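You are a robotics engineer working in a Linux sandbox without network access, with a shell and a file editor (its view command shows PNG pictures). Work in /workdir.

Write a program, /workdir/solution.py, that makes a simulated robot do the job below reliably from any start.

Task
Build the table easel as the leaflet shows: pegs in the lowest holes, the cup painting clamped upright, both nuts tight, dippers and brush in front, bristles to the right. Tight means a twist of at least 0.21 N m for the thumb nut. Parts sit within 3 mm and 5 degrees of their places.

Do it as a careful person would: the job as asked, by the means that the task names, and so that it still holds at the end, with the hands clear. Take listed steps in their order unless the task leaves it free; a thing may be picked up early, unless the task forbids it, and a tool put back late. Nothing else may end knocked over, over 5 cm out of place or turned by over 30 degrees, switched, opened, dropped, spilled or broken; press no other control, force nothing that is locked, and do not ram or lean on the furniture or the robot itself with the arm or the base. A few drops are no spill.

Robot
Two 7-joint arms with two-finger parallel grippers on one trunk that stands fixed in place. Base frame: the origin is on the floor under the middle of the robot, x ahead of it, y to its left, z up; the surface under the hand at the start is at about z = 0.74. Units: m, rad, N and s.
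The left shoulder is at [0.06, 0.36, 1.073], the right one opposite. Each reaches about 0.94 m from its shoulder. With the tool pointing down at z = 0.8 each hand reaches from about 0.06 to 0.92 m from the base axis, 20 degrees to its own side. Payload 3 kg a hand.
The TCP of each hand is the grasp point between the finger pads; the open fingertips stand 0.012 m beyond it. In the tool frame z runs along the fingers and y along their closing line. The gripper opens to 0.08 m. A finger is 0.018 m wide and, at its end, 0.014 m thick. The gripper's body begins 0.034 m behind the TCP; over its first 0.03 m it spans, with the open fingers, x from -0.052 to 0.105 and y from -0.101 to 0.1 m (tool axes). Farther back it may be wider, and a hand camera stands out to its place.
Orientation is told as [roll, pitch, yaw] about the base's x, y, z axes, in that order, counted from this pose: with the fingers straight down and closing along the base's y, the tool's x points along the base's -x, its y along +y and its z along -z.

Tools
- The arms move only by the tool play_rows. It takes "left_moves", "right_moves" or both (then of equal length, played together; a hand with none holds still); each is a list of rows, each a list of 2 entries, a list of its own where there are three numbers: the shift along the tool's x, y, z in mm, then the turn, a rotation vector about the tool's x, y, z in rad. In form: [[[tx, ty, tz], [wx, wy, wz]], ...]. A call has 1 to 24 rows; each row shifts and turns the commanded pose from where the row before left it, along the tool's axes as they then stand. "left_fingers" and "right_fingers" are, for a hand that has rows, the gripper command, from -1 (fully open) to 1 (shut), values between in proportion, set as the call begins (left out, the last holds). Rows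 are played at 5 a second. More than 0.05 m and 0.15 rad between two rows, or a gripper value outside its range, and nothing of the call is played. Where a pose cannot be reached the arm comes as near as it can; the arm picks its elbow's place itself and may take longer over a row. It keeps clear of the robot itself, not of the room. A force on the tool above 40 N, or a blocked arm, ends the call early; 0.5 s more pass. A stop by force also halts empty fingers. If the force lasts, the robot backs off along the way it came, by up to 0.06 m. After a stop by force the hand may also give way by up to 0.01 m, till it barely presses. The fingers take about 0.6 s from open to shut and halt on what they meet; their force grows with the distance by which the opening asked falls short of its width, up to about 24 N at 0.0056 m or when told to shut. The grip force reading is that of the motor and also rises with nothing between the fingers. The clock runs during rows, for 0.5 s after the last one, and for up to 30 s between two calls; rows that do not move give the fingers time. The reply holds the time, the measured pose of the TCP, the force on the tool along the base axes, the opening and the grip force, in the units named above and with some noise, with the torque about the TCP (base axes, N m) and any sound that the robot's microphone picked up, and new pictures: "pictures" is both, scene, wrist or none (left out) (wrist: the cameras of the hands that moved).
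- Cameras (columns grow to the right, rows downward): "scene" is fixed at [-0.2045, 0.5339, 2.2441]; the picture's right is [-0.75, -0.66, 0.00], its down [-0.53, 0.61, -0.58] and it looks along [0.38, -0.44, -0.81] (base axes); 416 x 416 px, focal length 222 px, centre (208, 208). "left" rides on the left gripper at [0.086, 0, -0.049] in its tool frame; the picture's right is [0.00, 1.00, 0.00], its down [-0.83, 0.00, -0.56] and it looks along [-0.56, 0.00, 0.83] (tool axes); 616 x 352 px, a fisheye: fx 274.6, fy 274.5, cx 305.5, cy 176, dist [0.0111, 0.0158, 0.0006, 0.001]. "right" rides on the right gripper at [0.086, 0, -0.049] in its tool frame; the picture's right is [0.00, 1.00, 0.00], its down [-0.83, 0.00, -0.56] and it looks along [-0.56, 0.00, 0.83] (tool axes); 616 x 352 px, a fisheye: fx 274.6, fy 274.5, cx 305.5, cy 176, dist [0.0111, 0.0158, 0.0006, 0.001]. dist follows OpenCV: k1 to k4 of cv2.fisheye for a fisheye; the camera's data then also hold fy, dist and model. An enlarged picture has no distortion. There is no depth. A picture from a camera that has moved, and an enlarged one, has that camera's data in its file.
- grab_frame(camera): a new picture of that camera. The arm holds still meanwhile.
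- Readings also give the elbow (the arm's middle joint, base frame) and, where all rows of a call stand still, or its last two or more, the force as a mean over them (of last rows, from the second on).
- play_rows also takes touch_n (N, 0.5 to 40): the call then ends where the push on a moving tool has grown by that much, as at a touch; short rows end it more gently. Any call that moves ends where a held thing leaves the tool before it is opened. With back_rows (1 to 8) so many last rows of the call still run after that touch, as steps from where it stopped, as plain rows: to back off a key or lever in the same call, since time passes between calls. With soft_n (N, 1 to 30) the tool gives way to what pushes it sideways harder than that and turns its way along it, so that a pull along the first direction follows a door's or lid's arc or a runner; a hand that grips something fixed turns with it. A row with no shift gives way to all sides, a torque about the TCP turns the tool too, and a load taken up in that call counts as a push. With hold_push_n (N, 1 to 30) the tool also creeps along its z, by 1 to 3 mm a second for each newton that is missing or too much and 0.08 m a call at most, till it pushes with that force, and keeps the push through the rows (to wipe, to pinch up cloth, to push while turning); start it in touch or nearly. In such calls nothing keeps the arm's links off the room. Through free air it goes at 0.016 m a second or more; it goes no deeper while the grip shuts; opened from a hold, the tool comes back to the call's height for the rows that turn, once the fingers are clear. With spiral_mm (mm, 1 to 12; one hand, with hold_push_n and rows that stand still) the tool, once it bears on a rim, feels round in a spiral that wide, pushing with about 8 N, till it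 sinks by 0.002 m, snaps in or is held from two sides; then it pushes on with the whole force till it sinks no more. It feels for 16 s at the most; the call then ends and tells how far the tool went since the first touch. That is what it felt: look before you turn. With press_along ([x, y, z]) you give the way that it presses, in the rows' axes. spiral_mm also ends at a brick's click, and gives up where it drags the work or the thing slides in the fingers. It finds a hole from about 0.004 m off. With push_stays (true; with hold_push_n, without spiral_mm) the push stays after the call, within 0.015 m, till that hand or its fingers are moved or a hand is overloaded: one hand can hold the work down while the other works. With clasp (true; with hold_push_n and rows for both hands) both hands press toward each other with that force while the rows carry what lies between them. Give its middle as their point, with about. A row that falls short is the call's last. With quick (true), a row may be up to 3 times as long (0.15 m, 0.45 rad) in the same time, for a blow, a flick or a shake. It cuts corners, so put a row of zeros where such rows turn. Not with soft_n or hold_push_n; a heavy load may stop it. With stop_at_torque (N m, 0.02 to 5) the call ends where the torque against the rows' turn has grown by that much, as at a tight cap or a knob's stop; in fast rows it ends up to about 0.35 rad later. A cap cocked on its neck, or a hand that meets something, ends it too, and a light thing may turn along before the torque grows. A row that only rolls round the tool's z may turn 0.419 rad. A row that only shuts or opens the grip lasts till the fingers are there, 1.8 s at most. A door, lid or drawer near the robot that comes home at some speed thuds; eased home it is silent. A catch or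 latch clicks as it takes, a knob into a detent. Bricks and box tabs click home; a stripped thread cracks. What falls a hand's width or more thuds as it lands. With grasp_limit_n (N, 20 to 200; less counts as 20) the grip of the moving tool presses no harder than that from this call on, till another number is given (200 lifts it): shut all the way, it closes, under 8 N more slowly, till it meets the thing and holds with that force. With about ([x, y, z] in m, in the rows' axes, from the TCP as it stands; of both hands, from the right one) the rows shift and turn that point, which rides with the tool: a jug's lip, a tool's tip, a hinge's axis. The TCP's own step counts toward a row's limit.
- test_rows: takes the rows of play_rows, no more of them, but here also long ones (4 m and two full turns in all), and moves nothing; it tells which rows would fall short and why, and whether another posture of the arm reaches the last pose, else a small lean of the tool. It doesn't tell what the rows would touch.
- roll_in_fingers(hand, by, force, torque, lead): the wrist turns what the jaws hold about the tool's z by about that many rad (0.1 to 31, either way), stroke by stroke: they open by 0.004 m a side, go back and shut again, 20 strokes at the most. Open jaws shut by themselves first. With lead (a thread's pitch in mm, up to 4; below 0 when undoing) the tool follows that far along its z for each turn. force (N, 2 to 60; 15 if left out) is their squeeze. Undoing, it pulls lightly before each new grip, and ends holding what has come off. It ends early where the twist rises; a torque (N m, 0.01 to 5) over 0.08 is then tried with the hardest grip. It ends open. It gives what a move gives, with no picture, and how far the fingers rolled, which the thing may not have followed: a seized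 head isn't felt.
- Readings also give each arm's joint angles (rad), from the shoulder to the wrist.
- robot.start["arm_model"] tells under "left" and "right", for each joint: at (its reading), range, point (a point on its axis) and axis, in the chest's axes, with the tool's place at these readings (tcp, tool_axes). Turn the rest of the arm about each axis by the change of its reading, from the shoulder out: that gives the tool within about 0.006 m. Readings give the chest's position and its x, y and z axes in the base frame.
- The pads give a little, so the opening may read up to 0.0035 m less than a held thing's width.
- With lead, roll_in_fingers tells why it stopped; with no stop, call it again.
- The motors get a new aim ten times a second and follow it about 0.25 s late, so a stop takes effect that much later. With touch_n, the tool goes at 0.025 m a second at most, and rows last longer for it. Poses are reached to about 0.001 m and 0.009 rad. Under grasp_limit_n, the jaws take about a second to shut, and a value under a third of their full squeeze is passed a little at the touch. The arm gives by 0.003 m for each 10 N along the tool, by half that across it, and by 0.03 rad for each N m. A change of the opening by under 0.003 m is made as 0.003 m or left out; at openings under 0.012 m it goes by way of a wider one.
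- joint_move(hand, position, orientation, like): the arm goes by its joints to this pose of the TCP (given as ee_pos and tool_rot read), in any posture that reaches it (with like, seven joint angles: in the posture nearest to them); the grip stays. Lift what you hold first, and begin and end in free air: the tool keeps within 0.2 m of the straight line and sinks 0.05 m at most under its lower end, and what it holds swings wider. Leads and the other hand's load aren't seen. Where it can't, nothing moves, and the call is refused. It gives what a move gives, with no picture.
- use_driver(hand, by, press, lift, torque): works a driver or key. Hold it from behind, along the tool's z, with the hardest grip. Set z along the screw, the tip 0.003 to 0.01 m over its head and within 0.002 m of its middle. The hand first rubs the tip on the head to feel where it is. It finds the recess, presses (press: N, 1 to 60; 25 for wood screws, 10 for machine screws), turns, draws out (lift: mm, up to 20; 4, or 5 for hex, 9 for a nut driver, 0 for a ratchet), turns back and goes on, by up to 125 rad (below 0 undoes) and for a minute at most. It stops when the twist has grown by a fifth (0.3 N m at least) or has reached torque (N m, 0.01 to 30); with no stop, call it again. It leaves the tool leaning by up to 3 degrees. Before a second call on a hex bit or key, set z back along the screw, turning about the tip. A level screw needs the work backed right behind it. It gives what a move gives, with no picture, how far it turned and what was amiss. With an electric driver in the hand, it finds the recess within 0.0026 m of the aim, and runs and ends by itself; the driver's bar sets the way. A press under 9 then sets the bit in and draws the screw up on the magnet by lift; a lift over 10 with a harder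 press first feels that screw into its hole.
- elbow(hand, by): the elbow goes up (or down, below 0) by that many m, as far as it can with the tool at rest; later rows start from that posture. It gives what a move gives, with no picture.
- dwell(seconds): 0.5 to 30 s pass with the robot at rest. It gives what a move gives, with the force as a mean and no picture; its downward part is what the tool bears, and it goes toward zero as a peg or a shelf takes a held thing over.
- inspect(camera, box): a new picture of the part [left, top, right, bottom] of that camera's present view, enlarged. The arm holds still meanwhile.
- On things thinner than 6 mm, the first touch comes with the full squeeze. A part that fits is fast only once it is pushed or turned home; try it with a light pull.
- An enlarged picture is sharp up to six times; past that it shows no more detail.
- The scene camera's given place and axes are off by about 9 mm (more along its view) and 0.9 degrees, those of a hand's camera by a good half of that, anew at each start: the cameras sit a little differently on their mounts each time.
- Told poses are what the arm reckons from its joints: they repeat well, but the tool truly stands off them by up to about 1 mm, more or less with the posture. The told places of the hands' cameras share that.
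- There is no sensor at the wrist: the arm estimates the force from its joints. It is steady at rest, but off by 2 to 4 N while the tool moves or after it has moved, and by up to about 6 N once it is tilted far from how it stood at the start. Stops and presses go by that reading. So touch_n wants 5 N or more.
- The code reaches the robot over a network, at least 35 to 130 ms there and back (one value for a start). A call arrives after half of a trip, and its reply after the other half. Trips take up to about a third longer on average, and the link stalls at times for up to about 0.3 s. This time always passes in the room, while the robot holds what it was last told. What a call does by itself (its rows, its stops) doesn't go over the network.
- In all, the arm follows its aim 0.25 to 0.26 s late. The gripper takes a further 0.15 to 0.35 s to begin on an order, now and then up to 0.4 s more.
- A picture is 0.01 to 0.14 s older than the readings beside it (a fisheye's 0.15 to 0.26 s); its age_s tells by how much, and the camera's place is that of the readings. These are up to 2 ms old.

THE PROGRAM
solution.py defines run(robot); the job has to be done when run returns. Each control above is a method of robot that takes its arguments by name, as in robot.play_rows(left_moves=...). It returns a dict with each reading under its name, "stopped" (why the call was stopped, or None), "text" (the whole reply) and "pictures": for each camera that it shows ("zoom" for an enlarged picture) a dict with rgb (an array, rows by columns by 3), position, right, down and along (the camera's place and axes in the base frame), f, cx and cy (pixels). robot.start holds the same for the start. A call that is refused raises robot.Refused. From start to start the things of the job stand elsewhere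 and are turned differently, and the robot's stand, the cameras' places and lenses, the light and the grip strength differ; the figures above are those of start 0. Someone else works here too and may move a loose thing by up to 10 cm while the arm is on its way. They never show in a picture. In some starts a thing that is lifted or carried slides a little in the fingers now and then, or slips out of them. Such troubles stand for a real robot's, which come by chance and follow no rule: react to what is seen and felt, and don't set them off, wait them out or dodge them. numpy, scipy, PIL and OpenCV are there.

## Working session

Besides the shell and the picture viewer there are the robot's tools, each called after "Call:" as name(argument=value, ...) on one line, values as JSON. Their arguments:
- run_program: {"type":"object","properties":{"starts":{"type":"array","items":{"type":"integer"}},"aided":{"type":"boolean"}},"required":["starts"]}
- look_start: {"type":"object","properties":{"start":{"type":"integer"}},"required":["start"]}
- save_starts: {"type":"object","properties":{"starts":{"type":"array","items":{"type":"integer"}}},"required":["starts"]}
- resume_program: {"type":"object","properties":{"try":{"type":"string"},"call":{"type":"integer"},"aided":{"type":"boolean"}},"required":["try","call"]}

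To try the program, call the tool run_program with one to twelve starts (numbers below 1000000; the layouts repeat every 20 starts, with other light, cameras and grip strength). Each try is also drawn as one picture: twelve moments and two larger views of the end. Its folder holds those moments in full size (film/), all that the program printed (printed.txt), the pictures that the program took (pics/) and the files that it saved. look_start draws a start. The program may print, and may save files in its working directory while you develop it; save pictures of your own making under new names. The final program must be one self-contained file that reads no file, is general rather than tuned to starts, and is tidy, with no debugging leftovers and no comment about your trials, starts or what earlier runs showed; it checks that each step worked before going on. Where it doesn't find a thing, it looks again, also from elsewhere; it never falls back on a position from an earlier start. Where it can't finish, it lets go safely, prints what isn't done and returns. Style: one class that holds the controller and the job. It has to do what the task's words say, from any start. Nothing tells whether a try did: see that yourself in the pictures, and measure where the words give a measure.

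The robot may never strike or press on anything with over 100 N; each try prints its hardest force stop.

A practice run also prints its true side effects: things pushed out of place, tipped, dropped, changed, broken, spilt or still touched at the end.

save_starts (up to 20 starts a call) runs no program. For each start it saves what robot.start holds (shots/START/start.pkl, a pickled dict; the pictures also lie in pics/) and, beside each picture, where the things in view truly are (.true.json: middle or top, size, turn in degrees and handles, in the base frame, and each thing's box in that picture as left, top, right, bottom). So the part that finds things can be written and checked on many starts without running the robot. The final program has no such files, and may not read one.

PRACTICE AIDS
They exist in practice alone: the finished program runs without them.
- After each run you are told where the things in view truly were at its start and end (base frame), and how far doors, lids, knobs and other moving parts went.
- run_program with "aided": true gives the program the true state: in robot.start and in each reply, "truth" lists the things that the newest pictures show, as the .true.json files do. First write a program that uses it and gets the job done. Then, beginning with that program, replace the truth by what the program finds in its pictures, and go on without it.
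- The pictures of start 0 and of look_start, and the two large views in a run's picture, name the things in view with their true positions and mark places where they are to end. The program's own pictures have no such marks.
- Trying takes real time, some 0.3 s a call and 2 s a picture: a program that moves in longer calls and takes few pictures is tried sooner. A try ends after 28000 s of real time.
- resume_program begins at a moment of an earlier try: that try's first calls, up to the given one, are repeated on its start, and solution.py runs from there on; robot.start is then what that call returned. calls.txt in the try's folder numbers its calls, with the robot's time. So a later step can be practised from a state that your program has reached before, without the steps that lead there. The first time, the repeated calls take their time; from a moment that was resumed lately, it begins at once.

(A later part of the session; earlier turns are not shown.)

Call:
run_program(starts=[54,74,94,114,42,62,82,102,47,67])

```text
start 54: the program ran to its end; ended at 97 s after 45 calls; force stops 0; side effects: easel study is still touched; picture: runs/041_start54/film.png
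truly, at the start (base frame, m): easel foot middle [0.727, 0.058, 0.771], turned 13.0 degrees; easel upright middle [0.86, 0.471, 0.877], turned -87.0 degrees; ledge peg middle [0.815, -0.092, 0.768], turned -87.0 degrees; thick washer middle [0.821, -0.222, 0.763], turned -87.0 degrees; small steel dipper middle [0.736, -0.226, 0.767], turned -87.0 degrees; easel upright middle [0.866, 0.371, 0.877], turned -87.0 degrees; ledge peg middle [0.818, -0.152, 0.768], turned -87.0 degrees; thick washer middle [0.824, -0.282, 0.763], turned -87.0 degrees; small steel dipper middle [0.739, -0.286, 0.767], turned -87.0 degrees; dark easel ledge middle [0.617, 0.373, 0.763], turned 80.0 degrees; small cup painting middle [0.904, -0.188, 0.817], turned -87.0 degrees; easel clamp bar middle [0.726, 0.399, 0.761], turned -87.0 degrees; easel head rail middle [0.807, 0.295, 0.758], turned -87.0 degrees; black study brush middle [0.654, -0.19, 0.768], turned -87.0 degrees; thumb nut middle [0.729, -0.096, 0.76], turned -87.0 degrees; thumb nut middle [0.722, -0.158, 0.76], turned -88.0 degrees
truly, at the end (base frame, m): easel foot middle [0.727, 0.058, 0.771], turned 13.0 degrees; easel upright middle [0.861, 0.471, 0.877], turned -87.0 degrees; ledge peg middle [0.815, -0.092, 0.768], turned -87.0 degrees; thick washer middle [0.821, -0.222, 0.763], turned -87.0 degrees; small steel dipper middle [0.736, -0.226, 0.767], turned -87.0 degrees; easel upright middle [0.866, 0.371, 0.877], turned -87.0 degrees; ledge peg middle [0.818, -0.152, 0.768], turned -87.0 degrees; thick washer middle [0.824, -0.282, 0.763], turned -87.0 degrees; small steel dipper middle [0.739, -0.286, 0.767], turned -87.0 degrees; dark easel ledge middle [0.617, 0.373, 0.763], turned 80.0 degrees; small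 cup painting middle [0.679, -0.057, 0.942], turned -87.0 degrees; easel clamp bar middle [0.726, 0.399, 0.761], turned -87.0 degrees; easel head rail middle [0.808, 0.295, 0.758], turned -87.0 degrees; black study brush middle [0.654, -0.19, 0.768], turned -87.0 degrees; thumb nut middle [0.73, -0.096, 0.76], turned -87.0 degrees; thumb nut middle [0.722, -0.158, 0.76], turned -88.0 degrees
[34] variant 118 /workdir/runs/041_start54 (np.float64(20.70457817500209), '[ 904.48 -189.9   871.77] [ 20.    20.   -87.08]')
[39] fingers 0 9.2 31.2 [-3.1  0.6  1.4]
[40] lifted 4.0 [ 1.6  0.6 -0.7]
[43] {'painting'} slid [-0.24  0.19  3.55 -0.07 -1.02 -0.1 ] 4.0
[45] {'painting'} slid [-0.21  0.25  3.66 -0.04 -1.   -0.16] 4.0

start 74: the program ran to its end; ended at 104 s after 45 calls; force stops 0; side effects: easel study is still touched; picture: runs/041_start74/film.png
truly, at the start (base frame, m): easel foot middle [0.727, 0.057, 0.771], turned 13.0 degrees; easel upright middle [0.861, 0.471, 0.877], turned -87.0 degrees; ledge peg middle [0.815, -0.092, 0.768], turned -87.0 degrees; thick washer middle [0.821, -0.222, 0.763], turned -87.0 degrees; small steel dipper middle [0.736, -0.227, 0.767], turned -87.0 degrees; easel upright middle [0.866, 0.371, 0.877], turned -87.0 degrees; ledge peg middle [0.818, -0.152, 0.768], turned -87.0 degrees; thick washer middle [0.824, -0.282, 0.763], turned -87.0 degrees; small steel dipper middle [0.739, -0.287, 0.767], turned -87.0 degrees; dark easel ledge middle [0.617, 0.373, 0.763], turned 80.0 degrees; small cup painting middle [0.904, -0.188, 0.817], turned -87.0 degrees; easel clamp bar middle [0.726, 0.399, 0.761], turned -87.0 degrees; easel head rail middle [0.808, 0.295, 0.758], turned -87.0 degrees; black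 study brush middle [0.654, -0.191, 0.768], turned -87.0 degrees; thumb nut middle [0.729, -0.097, 0.76], turned -87.0 degrees; thumb nut middle [0.722, -0.158, 0.76], turned -88.0 degrees
truly, at the end (base frame, m): easel foot middle [0.727, 0.057, 0.771], turned 13.0 degrees; easel upright middle [0.861, 0.471, 0.877], turned -87.0 degrees; ledge peg middle [0.815, -0.092, 0.768], turned -87.0 degrees; thick washer middle [0.821, -0.222, 0.763], turned -87.0 degrees; small steel dipper middle [0.736, -0.227, 0.767], turned -87.0 degrees; easel upright middle [0.866, 0.371, 0.877], turned -87.0 degrees; ledge peg middle [0.818, -0.152, 0.768], turned -87.0 degrees; thick washer middle [0.824, -0.282, 0.763], turned -87.0 degrees; small steel dipper middle [0.739, -0.287, 0.767], turned -87.0 degrees; dark easel ledge middle [0.617, 0.373, 0.763], turned 80.0 degrees; small cup painting middle [0.68, -0.058, 0.941], turned -87.0 degrees; easel clamp bar middle [0.726, 0.399, 0.761], turned -87.0 degrees; easel head rail middle [0.808, 0.295, 0.758], turned -87.0 degrees; black study brush middle [0.654, -0.191, 0.768], turned -87.0 degrees; thumb nut middle [0.729, -0.097, 0.76], turned -87.0 degrees; thumb nut middle [0.722, -0.158, 0.76], turned -88.0 degrees
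[34] variant 118 /workdir/runs/041_start74 (np.float64(20.319439046768807), '[ 903.11 -189.78  871.77] [ 20.   20.  -87.2]')
[39] fingers 0 9.2 27.0 [-5.6 -2.4  1.2]
[40] lifted 4.0 [-1.1 -1.1 -0.4]
[43] {'painting'} slid [ 0.44 -0.12  3.19  0.17 -0.77 -0.31] 4.0
[45] {'painting'} slid [ 0.33  0.04  3.6   0.19 -0.82 -0.29] 4.0

start 94: the program ran to its end; ended at 104 s after 45 calls; force stops 0; side effects: easel study is still touched; picture: runs/041_start94/film.png
truly, at the start (base frame, m): easel foot middle [0.727, 0.057, 0.771], turned 13.0 degrees; easel upright middle [0.861, 0.471, 0.877], turned -87.0 degrees; ledge peg middle [0.815, -0.092, 0.768], turned -87.0 degrees; thick washer middle [0.821, -0.222, 0.763], turned -87.0 degrees; small steel dipper middle [0.736, -0.227, 0.767], turned -87.0 degrees; easel upright middle [0.866, 0.371, 0.877], turned -87.0 degrees; ledge peg middle [0.818, -0.152, 0.768], turned -87.0 degrees; thick washer middle [0.824, -0.282, 0.763], turned -87.0 degrees; small steel dipper middle [0.739, -0.287, 0.767], turned -87.0 degrees; dark easel ledge middle [0.617, 0.373, 0.763], turned 80.0 degrees; small cup painting middle [0.904, -0.188, 0.817], turned -87.0 degrees; easel clamp bar middle [0.726, 0.399, 0.761], turned -87.0 degrees; easel head rail middle [0.808, 0.295, 0.758], turned -87.0 degrees; black study brush middle [0.654, -0.191, 0.768], turned -87.0 degrees; thumb nut middle [0.729, -0.097, 0.76], turned -87.0 degrees; thumb nut middle [0.722, -0.158, 0.76], turned -88.0 degrees
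truly, at the end (base frame, m): easel foot middle [0.727, 0.057, 0.771], turned 13.0 degrees; easel upright middle [0.861, 0.471, 0.877], turned -87.0 degrees; ledge peg middle [0.815, -0.092, 0.768], turned -87.0 degrees; thick washer middle [0.821, -0.222, 0.763], turned -87.0 degrees; small steel dipper middle [0.736, -0.227, 0.767], turned -87.0 degrees; easel upright middle [0.866, 0.371, 0.877], turned -87.0 degrees; ledge peg middle [0.818, -0.152, 0.768], turned -87.0 degrees; thick washer middle [0.824, -0.282, 0.763], turned -87.0 degrees; small steel dipper middle [0.739, -0.287, 0.767], turned -87.0 degrees; dark easel ledge middle [0.617, 0.373, 0.763], turned 80.0 degrees; small cup painting middle [0.68, -0.059, 0.943], turned -87.0 degrees; easel clamp bar middle [0.726, 0.399, 0.761], turned -87.0 degrees; easel head rail middle [0.808, 0.295, 0.758], turned -87.0 degrees; black study brush middle [0.654, -0.191, 0.768], turned -87.0 degrees; thumb nut middle [0.729, -0.097, 0.76], turned -87.0 degrees; thumb nut middle [0.722, -0.158, 0.76], turned -88.0 degrees
[34] variant 118 /workdir/runs/041_start94 (np.float64(20.52973905642602), '[ 903.78 -189.47  871.77] [ 20.    20.   -87.13]')
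[39] fingers 0 9.2 28.8 [-2.2 -1.1  1.6]
[40] lifted 4.1000000000000005 [0.8 0.1 0. ]
[43] {'painting'} slid [ 0.07 -0.04  0.77  0.03 -0.78 -0.39] 4.1000000000000005
[45] {'painting'} slid [-0.21  0.2   0.96  0.01 -0.83 -0.36] 4.1000000000000005

start 114: the program ran to its end; ended at 168 s after 95 calls; force stops 0; side effects: easel study is still touched; picture: runs/041_start114/film.png
truly, at the start (base frame, m): easel foot middle [0.727, 0.057, 0.771], turned 13.0 degrees; easel upright middle [0.861, 0.471, 0.877], turned -87.0 degrees; ledge peg middle [0.815, -0.092, 0.768], turned -87.0 degrees; thick washer middle [0.821, -0.222, 0.763], turned -87.0 degrees; small steel dipper middle [0.736, -0.227, 0.767], turned -87.0 degrees; easel upright middle [0.866, 0.371, 0.877], turned -87.0 degrees; ledge peg middle [0.818, -0.152, 0.768], turned -87.0 degrees; thick washer middle [0.824, -0.282, 0.763], turned -87.0 degrees; small steel dipper middle [0.739, -0.287, 0.767], turned -87.0 degrees; dark easel ledge middle [0.617, 0.373, 0.763], turned 80.0 degrees; small cup painting middle [0.904, -0.188, 0.817], turned -87.0 degrees; easel clamp bar middle [0.726, 0.399, 0.761], turned -87.0 degrees; easel head rail middle [0.808, 0.295, 0.758], turned -87.0 degrees; black study brush middle [0.654, -0.191, 0.768], turned -87.0 degrees; thumb nut middle [0.729, -0.097, 0.76], turned -87.0 degrees; thumb nut middle [0.722, -0.158, 0.76], turned -88.0 degrees
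truly, at the end (base frame, m): easel foot middle [0.728, 0.057, 0.771], turned 13.0 degrees; easel upright middle [0.861, 0.471, 0.877], turned -87.0 degrees; ledge peg middle [0.815, -0.092, 0.768], turned -87.0 degrees; thick washer middle [0.821, -0.222, 0.763], turned -87.0 degrees; small steel dipper middle [0.737, -0.227, 0.767], turned -87.0 degrees; easel upright middle [0.866, 0.371, 0.877], turned -87.0 degrees; ledge peg middle [0.818, -0.152, 0.768], turned -87.0 degrees; thick washer middle [0.825, -0.282, 0.763], turned -87.0 degrees; small steel dipper middle [0.74, -0.286, 0.767], turned -87.0 degrees; dark easel ledge middle [0.617, 0.373, 0.763], turned 80.0 degrees; small cup painting middle [0.679, -0.059, 0.95], turned -87.0 degrees; easel clamp bar middle [0.726, 0.399, 0.761], turned -87.0 degrees; easel head rail middle [0.808, 0.295, 0.758], turned -87.0 degrees; black study brush middle [0.655, -0.191, 0.768], turned -87.0 degrees; thumb nut middle [0.73, -0.097, 0.76], turned -87.0 degrees; thumb nut middle [0.722, -0.158, 0.76], turned -88.0 degrees
[68] !!! Trying again: the left dipper was not found.
[83] variant 112 /workdir/runs/041_start114 (np.float64(21.13819576715334), '[ 905.27 -188.56  865.77] [ 20.  20. -87.]')
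[88] fingers 0 8.4 44.4 [-6.4 -1.9  1.7]
[89] lifted 3.9 [-1.5 -1.4 -0.8]
[92] {'painting'} slid [-0.42  0.43 -0.16 -0.11 -0.7  -0.18] 3.9
[95] {'painting'} slid [ 0.5   0.13  0.15 -0.05 -0.67 -0.41] 3.9

start 42: the program crashed; ended at 95 s after 47 calls; force stops 0; side effects: easel study is still touched; picture: runs/041_start42/film.png
truly, at the start (base frame, m): easel foot middle [0.795, -0.076, 0.771], turned 82.0 degrees; easel upright middle [0.884, 0.305, 0.877], turned -90.0 degrees; ledge peg middle [0.812, -0.255, 0.768], turned -90.0 degrees; thick washer middle [0.811, -0.385, 0.763], turned -90.0 degrees; small steel dipper middle [0.737, -0.365, 0.767], turned 15.0 degrees; easel upright middle [0.885, 0.205, 0.877], turned -90.0 degrees; ledge peg middle [0.812, -0.315, 0.768], turned -90.0 degrees; thick washer middle [0.812, -0.445, 0.763], turned -90.0 degrees; small steel dipper middle [0.727, -0.446, 0.767], turned -90.0 degrees; dark easel ledge middle [0.594, 0.204, 0.761], turned -72.0 degrees; small cup painting middle [0.896, -0.355, 0.817], turned -90.0 degrees; easel clamp bar middle [0.746, 0.24, 0.761], turned -90.0 degrees; easel head rail middle [0.817, 0.24, 0.758], turned -90.0 degrees; black study brush middle [0.646, -0.346, 0.768], turned -90.0 degrees; thumb nut middle [0.735, -0.272, 0.76], turned -169.0 degrees; thumb nut middle [0.726, -0.316, 0.76], turned -90.0 degrees
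truly, at the end (base frame, m): easel foot middle [0.796, -0.076, 0.771], turned 82.0 degrees; easel upright middle [0.884, 0.305, 0.877], turned -90.0 degrees; ledge peg middle [0.812, -0.255, 0.768], turned -90.0 degrees; thick washer middle [0.812, -0.385, 0.763], turned -90.0 degrees; small steel dipper middle [0.738, -0.365, 0.767], turned 15.0 degrees; easel upright middle [0.885, 0.205, 0.877], turned -90.0 degrees; ledge peg middle [0.812, -0.315, 0.768], turned -90.0 degrees; thick washer middle [0.812, -0.445, 0.763], turned -90.0 degrees; small steel dipper middle [0.727, -0.446, 0.767], turned -90.0 degrees; dark easel ledge middle [0.595, 0.204, 0.761], turned -72.0 degrees; small cup painting middle [0.679, -0.076, 0.957], turned -90.0 degrees; easel clamp bar middle [0.746, 0.24, 0.761], turned -90.0 degrees; easel head rail middle [0.818, 0.24, 0.758], turned -90.0 degrees; black study brush middle [0.647, -0.346, 0.768], turned -90.0 degrees; thumb nut middle [0.735, -0.272, 0.76], turned -169.0 degrees; thumb nut middle [0.727, -0.316, 0.76], turned -90.0 degrees
[39] variant 106 /workdir/runs/041_start42 (np.float64(15.638164258006025), '[ 896.73 -339.8   859.89] [-16.    10.    90.22]')
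[44] fingers 0 7.7 39.3 [-7.  -1.5  2.2]
[45] lifted 4.0 [ 0.7  0.6 -0.8]
Traceback (most recent call last):
  File "solution.py", line 1734, in run
    views.append(b.look(b.extent('painting'), (320,), (15, 30, 45), ['painting'], 30, unlike=views))
                 ~~~~~~^^^^^^^^^^^^^^^^^^^^^^^^^^^^^^^^^^^^^^^^^^^^^^^^^^^^^^^^^^^^^^^^^^^^^^^^^^^^
  File "solution.py", line 970, in look
    raise RuntimeError('there is no place to look from')
RuntimeError: there is no place to look from

start 62: the program crashed; ended at 93 s after 43 calls; force stops 0; side effects: easel study is still touched; picture: runs/041_start62/film.png
truly, at the start (base frame, m): easel foot middle [0.795, -0.076, 0.771], turned 82.0 degrees; easel upright middle [0.884, 0.305, 0.877], turned -90.0 degrees; ledge peg middle [0.812, -0.255, 0.768], turned -90.0 degrees; thick washer middle [0.811, -0.385, 0.763], turned -90.0 degrees; small steel dipper middle [0.737, -0.365, 0.767], turned 15.0 degrees; easel upright middle [0.885, 0.205, 0.877], turned -90.0 degrees; ledge peg middle [0.812, -0.315, 0.768], turned -90.0 degrees; thick washer middle [0.812, -0.445, 0.763], turned -90.0 degrees; small steel dipper middle [0.727, -0.446, 0.767], turned -90.0 degrees; dark easel ledge middle [0.594, 0.204, 0.761], turned -72.0 degrees; small cup painting middle [0.896, -0.355, 0.817], turned -90.0 degrees; easel clamp bar middle [0.746, 0.24, 0.761], turned -90.0 degrees; easel head rail middle [0.817, 0.24, 0.758], turned -90.0 degrees; black study brush middle [0.646, -0.346, 0.768], turned -90.0 degrees; thumb nut middle [0.735, -0.272, 0.76], turned -169.0 degrees; thumb nut middle [0.726, -0.316, 0.76], turned -90.0 degrees
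truly, at the end (base frame, m): easel foot middle [0.796, -0.076, 0.771], turned 82.0 degrees; easel upright middle [0.884, 0.305, 0.877], turned -90.0 degrees; ledge peg middle [0.812, -0.255, 0.768], turned -90.0 degrees; thick washer middle [0.812, -0.385, 0.763], turned -90.0 degrees; small steel dipper middle [0.738, -0.365, 0.767], turned 15.0 degrees; easel upright middle [0.885, 0.205, 0.877], turned -90.0 degrees; ledge peg middle [0.812, -0.315, 0.768], turned -90.0 degrees; thick washer middle [0.812, -0.445, 0.763], turned -90.0 degrees; small steel dipper middle [0.727, -0.446, 0.767], turned -90.0 degrees; dark easel ledge middle [0.594, 0.204, 0.761], turned -72.0 degrees; small cup painting middle [0.68, -0.075, 0.956], turned -90.0 degrees; easel clamp bar middle [0.746, 0.24, 0.761], turned -90.0 degrees; easel head rail middle [0.817, 0.24, 0.758], turned -90.0 degrees; black study brush middle [0.646, -0.346, 0.768], turned -90.0 degrees; thumb nut middle [0.735, -0.272, 0.76], turned -169.0 degrees; thumb nut middle [0.726, -0.316, 0.76], turned -90.0 degrees
[35] variant 106 /workdir/runs/041_start62 (np.float64(15.464021360932211), '[ 895.92 -339.61  859.89] [-16.    10.    90.16]')
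[40] fingers 0 8.0 23.4 [-4.3  0.5  1.4]
[41] lifted 4.1000000000000005 [-0.4 -0.6 -1.5]
Traceback (most recent call last):
  File "solution.py", line 1734, in run
    views.append(b.look(b.extent('painting'), (320,), (15, 30, 45), ['painting'], 30, unlike=views))
                 ~~~~~~^^^^^^^^^^^^^^^^^^^^^^^^^^^^^^^^^^^^^^^^^^^^^^^^^^^^^^^^^^^^^^^^^^^^^^^^^^^^
  File "solution.py", line 970, in look
    raise RuntimeError('there is no place to look from')
RuntimeError: there is no place to look from

start 82: the program crashed; ended at 92 s after 42 calls; force stops 0; side effects: easel study is still touched; picture: runs/041_start82/film.png
truly, at the start (base frame, m): easel foot middle [0.795, -0.076, 0.771], turned 82.0 degrees; easel upright middle [0.884, 0.305, 0.877], turned -90.0 degrees; ledge peg middle [0.812, -0.255, 0.768], turned -90.0 degrees; thick washer middle [0.812, -0.385, 0.763], turned -90.0 degrees; small steel dipper middle [0.738, -0.364, 0.767], turned 15.0 degrees; easel upright middle [0.884, 0.205, 0.877], turned -90.0 degrees; ledge peg middle [0.812, -0.315, 0.768], turned -90.0 degrees; thick washer middle [0.812, -0.445, 0.763], turned -90.0 degrees; small steel dipper middle [0.727, -0.445, 0.767], turned -90.0 degrees; dark easel ledge middle [0.594, 0.205, 0.761], turned -72.0 degrees; small cup painting middle [0.896, -0.355, 0.817], turned -90.0 degrees; easel clamp bar middle [0.746, 0.24, 0.761], turned -90.0 degrees; easel head rail middle [0.817, 0.24, 0.758], turned -90.0 degrees; black study brush middle [0.646, -0.346, 0.768], turned -90.0 degrees; thumb nut middle [0.735, -0.271, 0.76], turned -169.0 degrees; thumb nut middle [0.726, -0.315, 0.76], turned -90.0 degrees
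truly, at the end (base frame, m): easel foot middle [0.796, -0.076, 0.771], turned 82.0 degrees; easel upright middle [0.884, 0.305, 0.877], turned -90.0 degrees; ledge peg middle [0.812, -0.255, 0.768], turned -90.0 degrees; thick washer middle [0.812, -0.385, 0.763], turned -90.0 degrees; small steel dipper middle [0.738, -0.364, 0.767], turned 15.0 degrees; easel upright middle [0.885, 0.205, 0.877], turned -90.0 degrees; ledge peg middle [0.812, -0.315, 0.768], turned -90.0 degrees; thick washer middle [0.812, -0.445, 0.763], turned -90.0 degrees; small steel dipper middle [0.727, -0.445, 0.767], turned -90.0 degrees; dark easel ledge middle [0.594, 0.205, 0.761], turned -72.0 degrees; small cup painting middle [0.68, -0.075, 0.957], turned -90.0 degrees; easel clamp bar middle [0.746, 0.24, 0.761], turned -90.0 degrees; easel head rail middle [0.817, 0.24, 0.758], turned -90.0 degrees; black study brush middle [0.647, -0.346, 0.768], turned -90.0 degrees; thumb nut middle [0.736, -0.271, 0.76], turned -169.0 degrees; thumb nut middle [0.727, -0.315, 0.76], turned -90.0 degrees
[35] variant 106 /workdir/runs/041_start82 (np.float64(15.792018890754468), '[ 897.54 -339.78  859.89] [-16.    10.    90.26]')
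[40] fingers 0 7.7 29.1 [-3.6  1.6 -0.4]
[41] lifted 4.0 [-0.7  1.  -3. ]
Traceback (most recent call last):
  File "solution.py", line 1734, in run
    views.append(b.look(b.extent('painting'), (320,), (15, 30, 45), ['painting'], 30, unlike=views))
                 ~~~~~~^^^^^^^^^^^^^^^^^^^^^^^^^^^^^^^^^^^^^^^^^^^^^^^^^^^^^^^^^^^^^^^^^^^^^^^^^^^^
  File "solution.py", line 970, in look
    raise RuntimeError('there is no place to look from')
RuntimeError: there is no place to look from

start 102: the program crashed; ended at 95 s after 41 calls; force stops 0; side effects: none; picture: runs/041_start102/film.png
truly, at the start (base frame, m): easel foot middle [0.795, -0.076, 0.771], turned 82.0 degrees; easel upright middle [0.884, 0.305, 0.877], turned -90.0 degrees; ledge peg middle [0.812, -0.255, 0.768], turned -90.0 degrees; thick washer middle [0.812, -0.385, 0.763], turned -90.0 degrees; small steel dipper middle [0.738, -0.364, 0.767], turned 15.0 degrees; easel upright middle [0.884, 0.205, 0.877], turned -90.0 degrees; ledge peg middle [0.812, -0.315, 0.768], turned -90.0 degrees; thick washer middle [0.812, -0.445, 0.763], turned -90.0 degrees; small steel dipper middle [0.727, -0.445, 0.767], turned -90.0 degrees; dark easel ledge middle [0.594, 0.205, 0.761], turned -72.0 degrees; small cup painting middle [0.896, -0.355, 0.817], turned -90.0 degrees; easel clamp bar middle [0.746, 0.24, 0.761], turned -90.0 degrees; easel head rail middle [0.817, 0.24, 0.758], turned -90.0 degrees; black study brush middle [0.646, -0.346, 0.768], turned -90.0 degrees; thumb nut middle [0.735, -0.271, 0.76], turned -169.0 degrees; thumb nut middle [0.726, -0.315, 0.76], turned -90.0 degrees
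truly, at the end (base frame, m): easel foot middle [0.796, -0.076, 0.771], turned 82.0 degrees; easel upright middle [0.884, 0.305, 0.877], turned -90.0 degrees; ledge peg middle [0.812, -0.255, 0.768], turned -90.0 degrees; thick washer middle [0.812, -0.385, 0.763], turned -90.0 degrees; small steel dipper middle [0.738, -0.364, 0.767], turned 15.0 degrees; easel upright middle [0.884, 0.205, 0.877], turned -90.0 degrees; ledge peg middle [0.812, -0.315, 0.768], turned -90.0 degrees; thick washer middle [0.812, -0.445, 0.763], turned -90.0 degrees; small steel dipper middle [0.727, -0.445, 0.767], turned -90.0 degrees; dark easel ledge middle [0.594, 0.205, 0.761], turned -72.0 degrees; small cup painting middle [0.899, -0.342, 0.817], turned -90.0 degrees; easel clamp bar middle [0.746, 0.24, 0.761], turned -90.0 degrees; easel head rail middle [0.817, 0.24, 0.758], turned -90.0 degrees; black study brush middle [0.647, -0.346, 0.768], turned -90.0 degrees; thumb nut middle [0.735, -0.271, 0.76], turned -169.0 degrees; thumb nut middle [0.726, -0.315, 0.76], turned -90.0 degrees
[35] variant 112 /workdir/runs/041_start102 (np.float64(14.83427725702572), '[ 895.81 -340.2   865.89] [-16.    10.    90.13]')
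[40] fingers 0 7.9 25.0 [-2.3 -2.2 -1.6]
Traceback (most recent call last):
  File "solution.py", line 1729, in run
    b.take(plan); say('lifted', b.opening('right'), b.force('right'))
    ~~~~~~^^^^^^
  File "solution.py", line 1630, in g
    r = f(self, *a, **k)
  File "solution.py", line 1324, in take
    self.move(hand, [moved(tool, way_out)], 4)
    ~~~~~~~~~^^^^^^^^^^^^^^^^^^^^^^^^^^^^^^^^^
  File "solution.py", line 759, in move
    self.arrive(hand, poses[-1], self.play(hand, [(pose, stride) for pose in (*poses, poses[-1])], **options))
    ~~~~~~~~~~~^^^^^^^^^^^^^^^^^^^^^^^^^^^^^^^^^^^^^^^^^^^^^^^^^^^^^^^^^^^^^^^^^^^^^^^^^^^^^^^^^^^^^^^^^^^^^^^
  File "solution.py", line 772, in arrive
    raise RuntimeError(f'the {hand} hand did not get there ({stopped or "it fell short"})')
RuntimeError: the right hand did not get there (stopped in row 10 (right hand): the held thing left the tool; the commanded pose is now the measured one)

start 47: the program crashed; ended at 94 s after 43 calls; force stops 0; side effects: easel study is still touched; picture: runs/041_start47/film.png
truly, at the start (base frame, m): easel foot middle [0.764, -0.029, 0.771], turned -88.0 degrees; easel upright middle [0.885, 0.37, 0.877], turned -90.0 degrees; ledge peg middle [0.811, -0.19, 0.768], turned -90.0 degrees; thick washer middle [0.81, -0.32, 0.763], turned -90.0 degrees; small steel dipper middle [0.725, -0.32, 0.767], turned -90.0 degrees; easel upright middle [0.885, 0.27, 0.877], turned -90.0 degrees; ledge peg middle [0.81, -0.25, 0.768], turned -90.0 degrees; thick washer middle [0.81, -0.38, 0.763], turned -90.0 degrees; small steel dipper middle [0.725, -0.38, 0.767], turned -90.0 degrees; dark easel ledge middle [0.615, 0.395, 0.763], turned 57.0 degrees; small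 cup painting middle [0.895, -0.29, 0.817], turned -90.0 degrees; easel clamp bar middle [0.747, 0.305, 0.761], turned -90.0 degrees; easel head rail middle [0.823, 0.453, 0.757], turned -79.0 degrees; black study brush middle [0.645, -0.28, 0.768], turned -90.0 degrees; thumb nut middle [0.725, -0.19, 0.76], turned -90.0 degrees; thumb nut middle [0.705, -0.267, 0.76], turned 149.0 degrees
truly, at the end (base frame, m): easel foot middle [0.764, -0.029, 0.771], turned -88.0 degrees; easel upright middle [0.885, 0.37, 0.877], turned -90.0 degrees; ledge peg middle [0.811, -0.19, 0.768], turned -90.0 degrees; thick washer middle [0.81, -0.32, 0.763], turned -90.0 degrees; small steel dipper middle [0.725, -0.32, 0.767], turned -90.0 degrees; easel upright middle [0.885, 0.27, 0.877], turned -90.0 degrees; ledge peg middle [0.811, -0.25, 0.768], turned -90.0 degrees; thick washer middle [0.81, -0.38, 0.763], turned -90.0 degrees; small steel dipper middle [0.725, -0.38, 0.767], turned -90.0 degrees; dark easel ledge middle [0.615, 0.395, 0.763], turned 57.0 degrees; small cup painting middle [0.68, -0.076, 0.949], turned -90.0 degrees; easel clamp bar middle [0.747, 0.305, 0.761], turned -90.0 degrees; easel head rail middle [0.823, 0.453, 0.757], turned -79.0 degrees; black study brush middle [0.645, -0.28, 0.768], turned -90.0 degrees; thumb nut middle [0.725, -0.19, 0.76], turned -90.0 degrees; thumb nut middle [0.705, -0.267, 0.76], turned 149.0 degrees
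[35] variant 112 /workdir/runs/041_start47 (np.float64(16.32034643326595), '[ 894.69 -274.91  865.85] [-20.    10.    90.02]')
[40] fingers 0 9.4 23.7 [-2.3 -0.2  2.1]
[41] lifted 3.9 [ 2.2  1.1 -0.6]
Traceback (most recent call last):
  File "solution.py", line 1734, in run
    views.append(b.look(b.extent('painting'), (320,), (15, 30, 45), ['painting'], 30, unlike=views))
                 ~~~~~~^^^^^^^^^^^^^^^^^^^^^^^^^^^^^^^^^^^^^^^^^^^^^^^^^^^^^^^^^^^^^^^^^^^^^^^^^^^^
  File "solution.py", line 970, in look
    raise RuntimeError('there is no place to look from')
RuntimeError: there is no place to look from

start 67: the program crashed; ended at 97 s after 43 calls; force stops 0; side effects: easel study is still touched; picture: runs/041_start67/film.png
truly, at the start (base frame, m): easel foot middle [0.764, -0.029, 0.771], turned -88.0 degrees; easel upright middle [0.885, 0.37, 0.877], turned -90.0 degrees; ledge peg middle [0.811, -0.19, 0.768], turned -90.0 degrees; thick washer middle [0.81, -0.32, 0.763], turned -90.0 degrees; small steel dipper middle [0.725, -0.32, 0.767], turned -90.0 degrees; easel upright middle [0.885, 0.27, 0.877], turned -90.0 degrees; ledge peg middle [0.81, -0.25, 0.768], turned -90.0 degrees; thick washer middle [0.81, -0.38, 0.763], turned -90.0 degrees; small steel dipper middle [0.725, -0.38, 0.767], turned -90.0 degrees; dark easel ledge middle [0.615, 0.395, 0.763], turned 57.0 degrees; small cup painting middle [0.895, -0.29, 0.817], turned -90.0 degrees; easel clamp bar middle [0.747, 0.305, 0.761], turned -90.0 degrees; easel head rail middle [0.823, 0.453, 0.757], turned -79.0 degrees; black study brush middle [0.645, -0.28, 0.768], turned -90.0 degrees; thumb nut middle [0.725, -0.19, 0.76], turned -90.0 degrees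; thumb nut middle [0.705, -0.267, 0.76], turned 149.0 degrees
truly, at the end (base frame, m): easel foot middle [0.764, -0.029, 0.771], turned -88.0 degrees; easel upright middle [0.885, 0.37, 0.877], turned -90.0 degrees; ledge peg middle [0.811, -0.19, 0.768], turned -90.0 degrees; thick washer middle [0.81, -0.32, 0.763], turned -90.0 degrees; small steel dipper middle [0.725, -0.32, 0.767], turned -90.0 degrees; easel upright middle [0.885, 0.27, 0.877], turned -90.0 degrees; ledge peg middle [0.811, -0.25, 0.768], turned -90.0 degrees; thick washer middle [0.81, -0.38, 0.763], turned -90.0 degrees; small steel dipper middle [0.725, -0.38, 0.767], turned -90.0 degrees; dark easel ledge middle [0.615, 0.395, 0.763], turned 57.0 degrees; small cup painting middle [0.68, -0.075, 0.957], turned -90.0 degrees; easel clamp bar middle [0.747, 0.305, 0.761], turned -90.0 degrees; easel head rail middle [0.823, 0.453, 0.757], turned -79.0 degrees; black study brush middle [0.645, -0.28, 0.768], turned -90.0 degrees; thumb nut middle [0.725, -0.19, 0.76], turned -90.0 degrees; thumb nut middle [0.705, -0.267, 0.76], turned 149.0 degrees
[35] variant 106 /workdir/runs/041_start67 (np.float64(16.84502884919172), '[ 894.13 -275.82  859.85] [-20.    10.    89.85]')
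[40] fingers 0 8.4 42.1 [-5.6  0.   4.4]
[41] lifted 4.2 [-0.6  0.6 -0.9]
Traceback (most recent call last):
  File "solution.py", line 1734, in run
    views.append(b.look(b.extent('painting'), (320,), (15, 30, 45), ['painting'], 30, unlike=views))
                 ~~~~~~^^^^^^^^^^^^^^^^^^^^^^^^^^^^^^^^^^^^^^^^^^^^^^^^^^^^^^^^^^^^^^^^^^^^^^^^^^^^
  File "solution.py", line 970, in look
    raise RuntimeError('there is no place to look from')
RuntimeError: there is no place to look from
```

```bash
cd /workdir && wc -l src/*.py && cat src/37_kinds.py && cat dev/build.sh
```

```text
  177 src/10_geometry.py
   83 src/20_parts.py
  134 src/30_vision.py
   47 src/31_search.py
  134 src/35_arm.py
   95 src/37_kinds.py
  487 src/50_builder.py
  135 src/60_plan.py
  185 src/62_handle.py
  106 src/64_steps.py
 1583 total


# ---------------------------------------------------------------- how each part is handled

def grips(points, width, yaws, pitches, depth=0.0, gaps=(6,), cost=0.0, rolls=(0,)):
    """Tool poses in a part's axes; of each list the first is liked best.
    depth: how far beyond the TCP the point lies; gaps: the play of each open finger."""
    return [Record(pose=shift(*point) @ spin(Z, yaw) @ spin(X, roll) @ spin(Y, -pitch) @ DOWN @ shift(z=-depth),
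                   width=width, opening=width + 2 * gap, depth=depth,
                   cost=cost + abs(pitch - pitches[0]) / 10 + abs(roll - rolls[0]) / 10 + gaps[0] - gap
                   + np.linalg.norm(np.subtract(point, points[0])) / 20)
            for point, yaw, pitch, roll, gap in itertools.product(points, yaws, pitches, rolls, gaps)]


def bar_grips(width, heights):
    return [grip for height in heights for grip in
            grips([(0, y, height) for y in (0, 15, -15, 28, -28)], width, (90, -90), (0, 10, -10, 20, -20),
                  gaps=(6, 3), cost=height - heights[0])]


def turns(axis, step):
    return [spin(axis, degrees) for degrees in range(0, 360, step)]


def pair(x, y, z):
    return [(x, y, z), (x, -y, z)]


def kind(model, holds, joints, alike=(np.eye(4),), rests=(np.eye(4),), draw=20 * Z, leans=(0,), **seating):
    """joints: the points where it meets what carries it; alike: turns that leave it the same;
    rests: how it can lie on a level; draw: its way out of its holder;
    leans: by how many degrees the fingers may be askew when they take it; seating: see target."""
    return Record(model=model, grips=holds, joints=np.array(joints, float), alike=np.array(alike), rests=rests,
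                  draw=draw, leans=leans, seating=seating)


KINDS = {
    'foot': kind(FOOT, grips([(-30, 0, 21)], 47, (0, 180), (0, 10, -10, 20, -20), gaps=(7,))
                 + grips([(19.5, 40, 17), (19.5, -40, 17)], 63, (90, -90), (0, 10, -10, 20, -20), cost=3),
                 pair(35, 100, 31), press=12, slack=15),
    'upright': kind(UPRIGHT, grips([(0, 0, 200)], 24, (0,), (45, 40, 50, 35, 55), gaps=(8,)),
                    pair(-8, 12, 0) + pair(8, 12, 0), turns(Z, 180), draw=36 * Z, press=26, slack=12),
    'peg': kind(PEG, grips([(-20, 0, 0), (-18, 0, 0)], 14, (0,), (23, 21, 25), depth=6), pair(18, 3, 0), turns(X, 5), draw=-23 * X,
                short=shift(5) @ spin(Y, -3) @ shift(-14.5), press=0),
    'ledge': kind(LEDGE, bar_grips(54, (16, 25.5)), pair(11, 100, 0), slack=6),
    'painting': kind(PAINTING, grips([(0, y, 123) for y in (0, 15, -15, 30, -30)], 4, (90, -90),
                                     (0, 10, -10, 20, -20), depth=5, gaps=(8,)),
                     pair(0, 88, 0), draw=32 * Z, leans=range(-20, 21, 4), short=spin(Y, -1), slack=6),
    'clamp': kind(CLAMP, bar_grips(49, (15, 25)), pair(8.5, 100, 0), slack=8),
    'rail': kind(RAIL, bar_grips(24, (14.5, 18)), pair(0, 100, 0), turns(Z, 180), slack=6),
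    'washer': kind(WASHER, grips([(0, 0, 1.5)], 22, (0,), (10, 0, 20, 30), depth=8), [(0, 0, 0)], turns(Z, 15),
                   short=shift(z=6), press=0, slack=5),
    'nut': kind(NUT, grips([(0, 0, 11)], 28, (0,), (0,), depth=5) + grips([(0, 0, 11)], 28, (0,), (15, 25, 35), depth=7, cost=2),
                [(0, 0, 0)], turns(Z, 15),
                short=shift(z=6)),
    'dipper': kind(DIPPER, grips([(0, 0, 25)], 36, (0,), (20, 15, 25, 30), depth=5, gaps=(5, 3)),
                   pair(-13, 13, 0) + pair(13, 13, 0), turns(Z, 15), slack=5),
    'brush': kind(BRUSH, grips([(0, y, 0) for y in (-5, 10, -20)], 9, (90, -90), (0,), depth=7, gaps=(5,),
                               rolls=(0, 24, -24, 27, -27)), [(0, 72, 0), (0, -45, 0), (0, -110, 0)]),
}


def target(on, seat, entry, short=np.eye(4), press=7.0, slack=3.0):
    """on: the parts that are to carry a thing; seat: its place on them; short: where it is let go, counted from there;
    entry: from that to where it first meets them; press: the force that seats it; slack: how far short it may stop."""
    return Record(on=on, seat=seat, entry=entry, short=short, press=press, slack=slack)


def step(name, on, seat, entry, holder=None, loose=None):
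    """holder: the part's place in a holder of the tray; loose: roughly where on the tray to search for it."""
    sort = KINDS[name.split()[-1]]
    return Record(name=name, kind=sort, holder=holder, loose=loose, **vars(target(on, shift(*seat), entry, **sort.seating)))


UPRIGHTS = ('right upright', 'left upright')
LEAFLET = [
    step('foot', (), (0, 0, 0), 10 * Z, loose=(-150, 280)),
    step('right upright', ('foot',), (35, -100, 4), 26 * Z, holder=shift(-10, 560, 4)),
    step('left upright', ('foot',), (35, 100, 4), 26 * Z, holder=shift(-10, 660, 4)),
    step('right peg', ('right upright',), (-8, 0, 45), -10.5 * X, holder=shift(-84, 100, 16) @ spin(Y, -3)),
    step('left peg', ('left upright',), (-8, 0, 45), -10.5 * X, holder=shift(-84, 40, 16) @ spin(Y, -3)),
    step('ledge', UPRIGHTS, (-11, 0, 52), 191 * Z, loose=(-220, 590)),
    step('painting', ('ledge',), (-6, 0, 4), 18 * Z, holder=shift(0, 0, 0)),
    step('clamp', UPRIGHTS, (-8.5, 0, 178), 65 * Z, loose=(-150, 590)),
    step('rail', UPRIGHTS, (0, 0, 215), 28 * Z, loose=(-100, 590)),
    step('right washer', ('right upright',), (0, 0, 227), 10 * Z, holder=shift(-85, -30, 10)),
    step('left washer', ('left upright',), (0, 0, 227), 10 * Z, holder=shift(-85, -90, 10)),
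    step('right nut', ('right upright',), (0, 0, 230), 7 * Z, loose=(-170, 70)),
    step('left nut', ('left upright',), (0, 0, 230), 7 * Z, loose=(-170, 70)),
    step('right dipper', ('foot',), (-30, -40, 6), 12 * Z, loose=(-170, -60)),
    step('left dipper', ('foot',), (-30, 40, 6), 12 * Z, loose=(-170, -60)),
    step('brush', ('foot',), (-67, 0, 38), 5 * Z, holder=shift(-250, 10, 16.5)),
]
ROOM_BLOCKS = np.array([box(-420, 600, -700, 1300, -60, -11), box(60, 600, 100, 1000, -11, 130),
                        box(100, 600, 350, 1000, 0, 330), box(-1000, 600, 900, 1000, -60, 900)])
#!/bin/bash
# build.sh            -> clean final file;  build.sh X.py -> with dev tail and X.py
cd /workdir
python3 - "$@" <<'P'
import glob,sys
parts={f:open(f).read() for f in sorted(glob.glob('src/*.py'))}
more=''.join(v for f,v in parts.items() if f.startswith('src/6'))
s=''.join(v for f,v in parts.items() if not f.startswith('src/6')).replace('#MORE#\n',more)
import re
s=re.sub(r'\n+(# -{60,} )',r'\n\n\n\1',s)
if len(sys.argv)>1: s+=open('dev/tail.py').read()+open('dev/'+sys.argv[1]).read()
open('solution.py','w').write(s); compile(s,'solution.py','exec')
P
```

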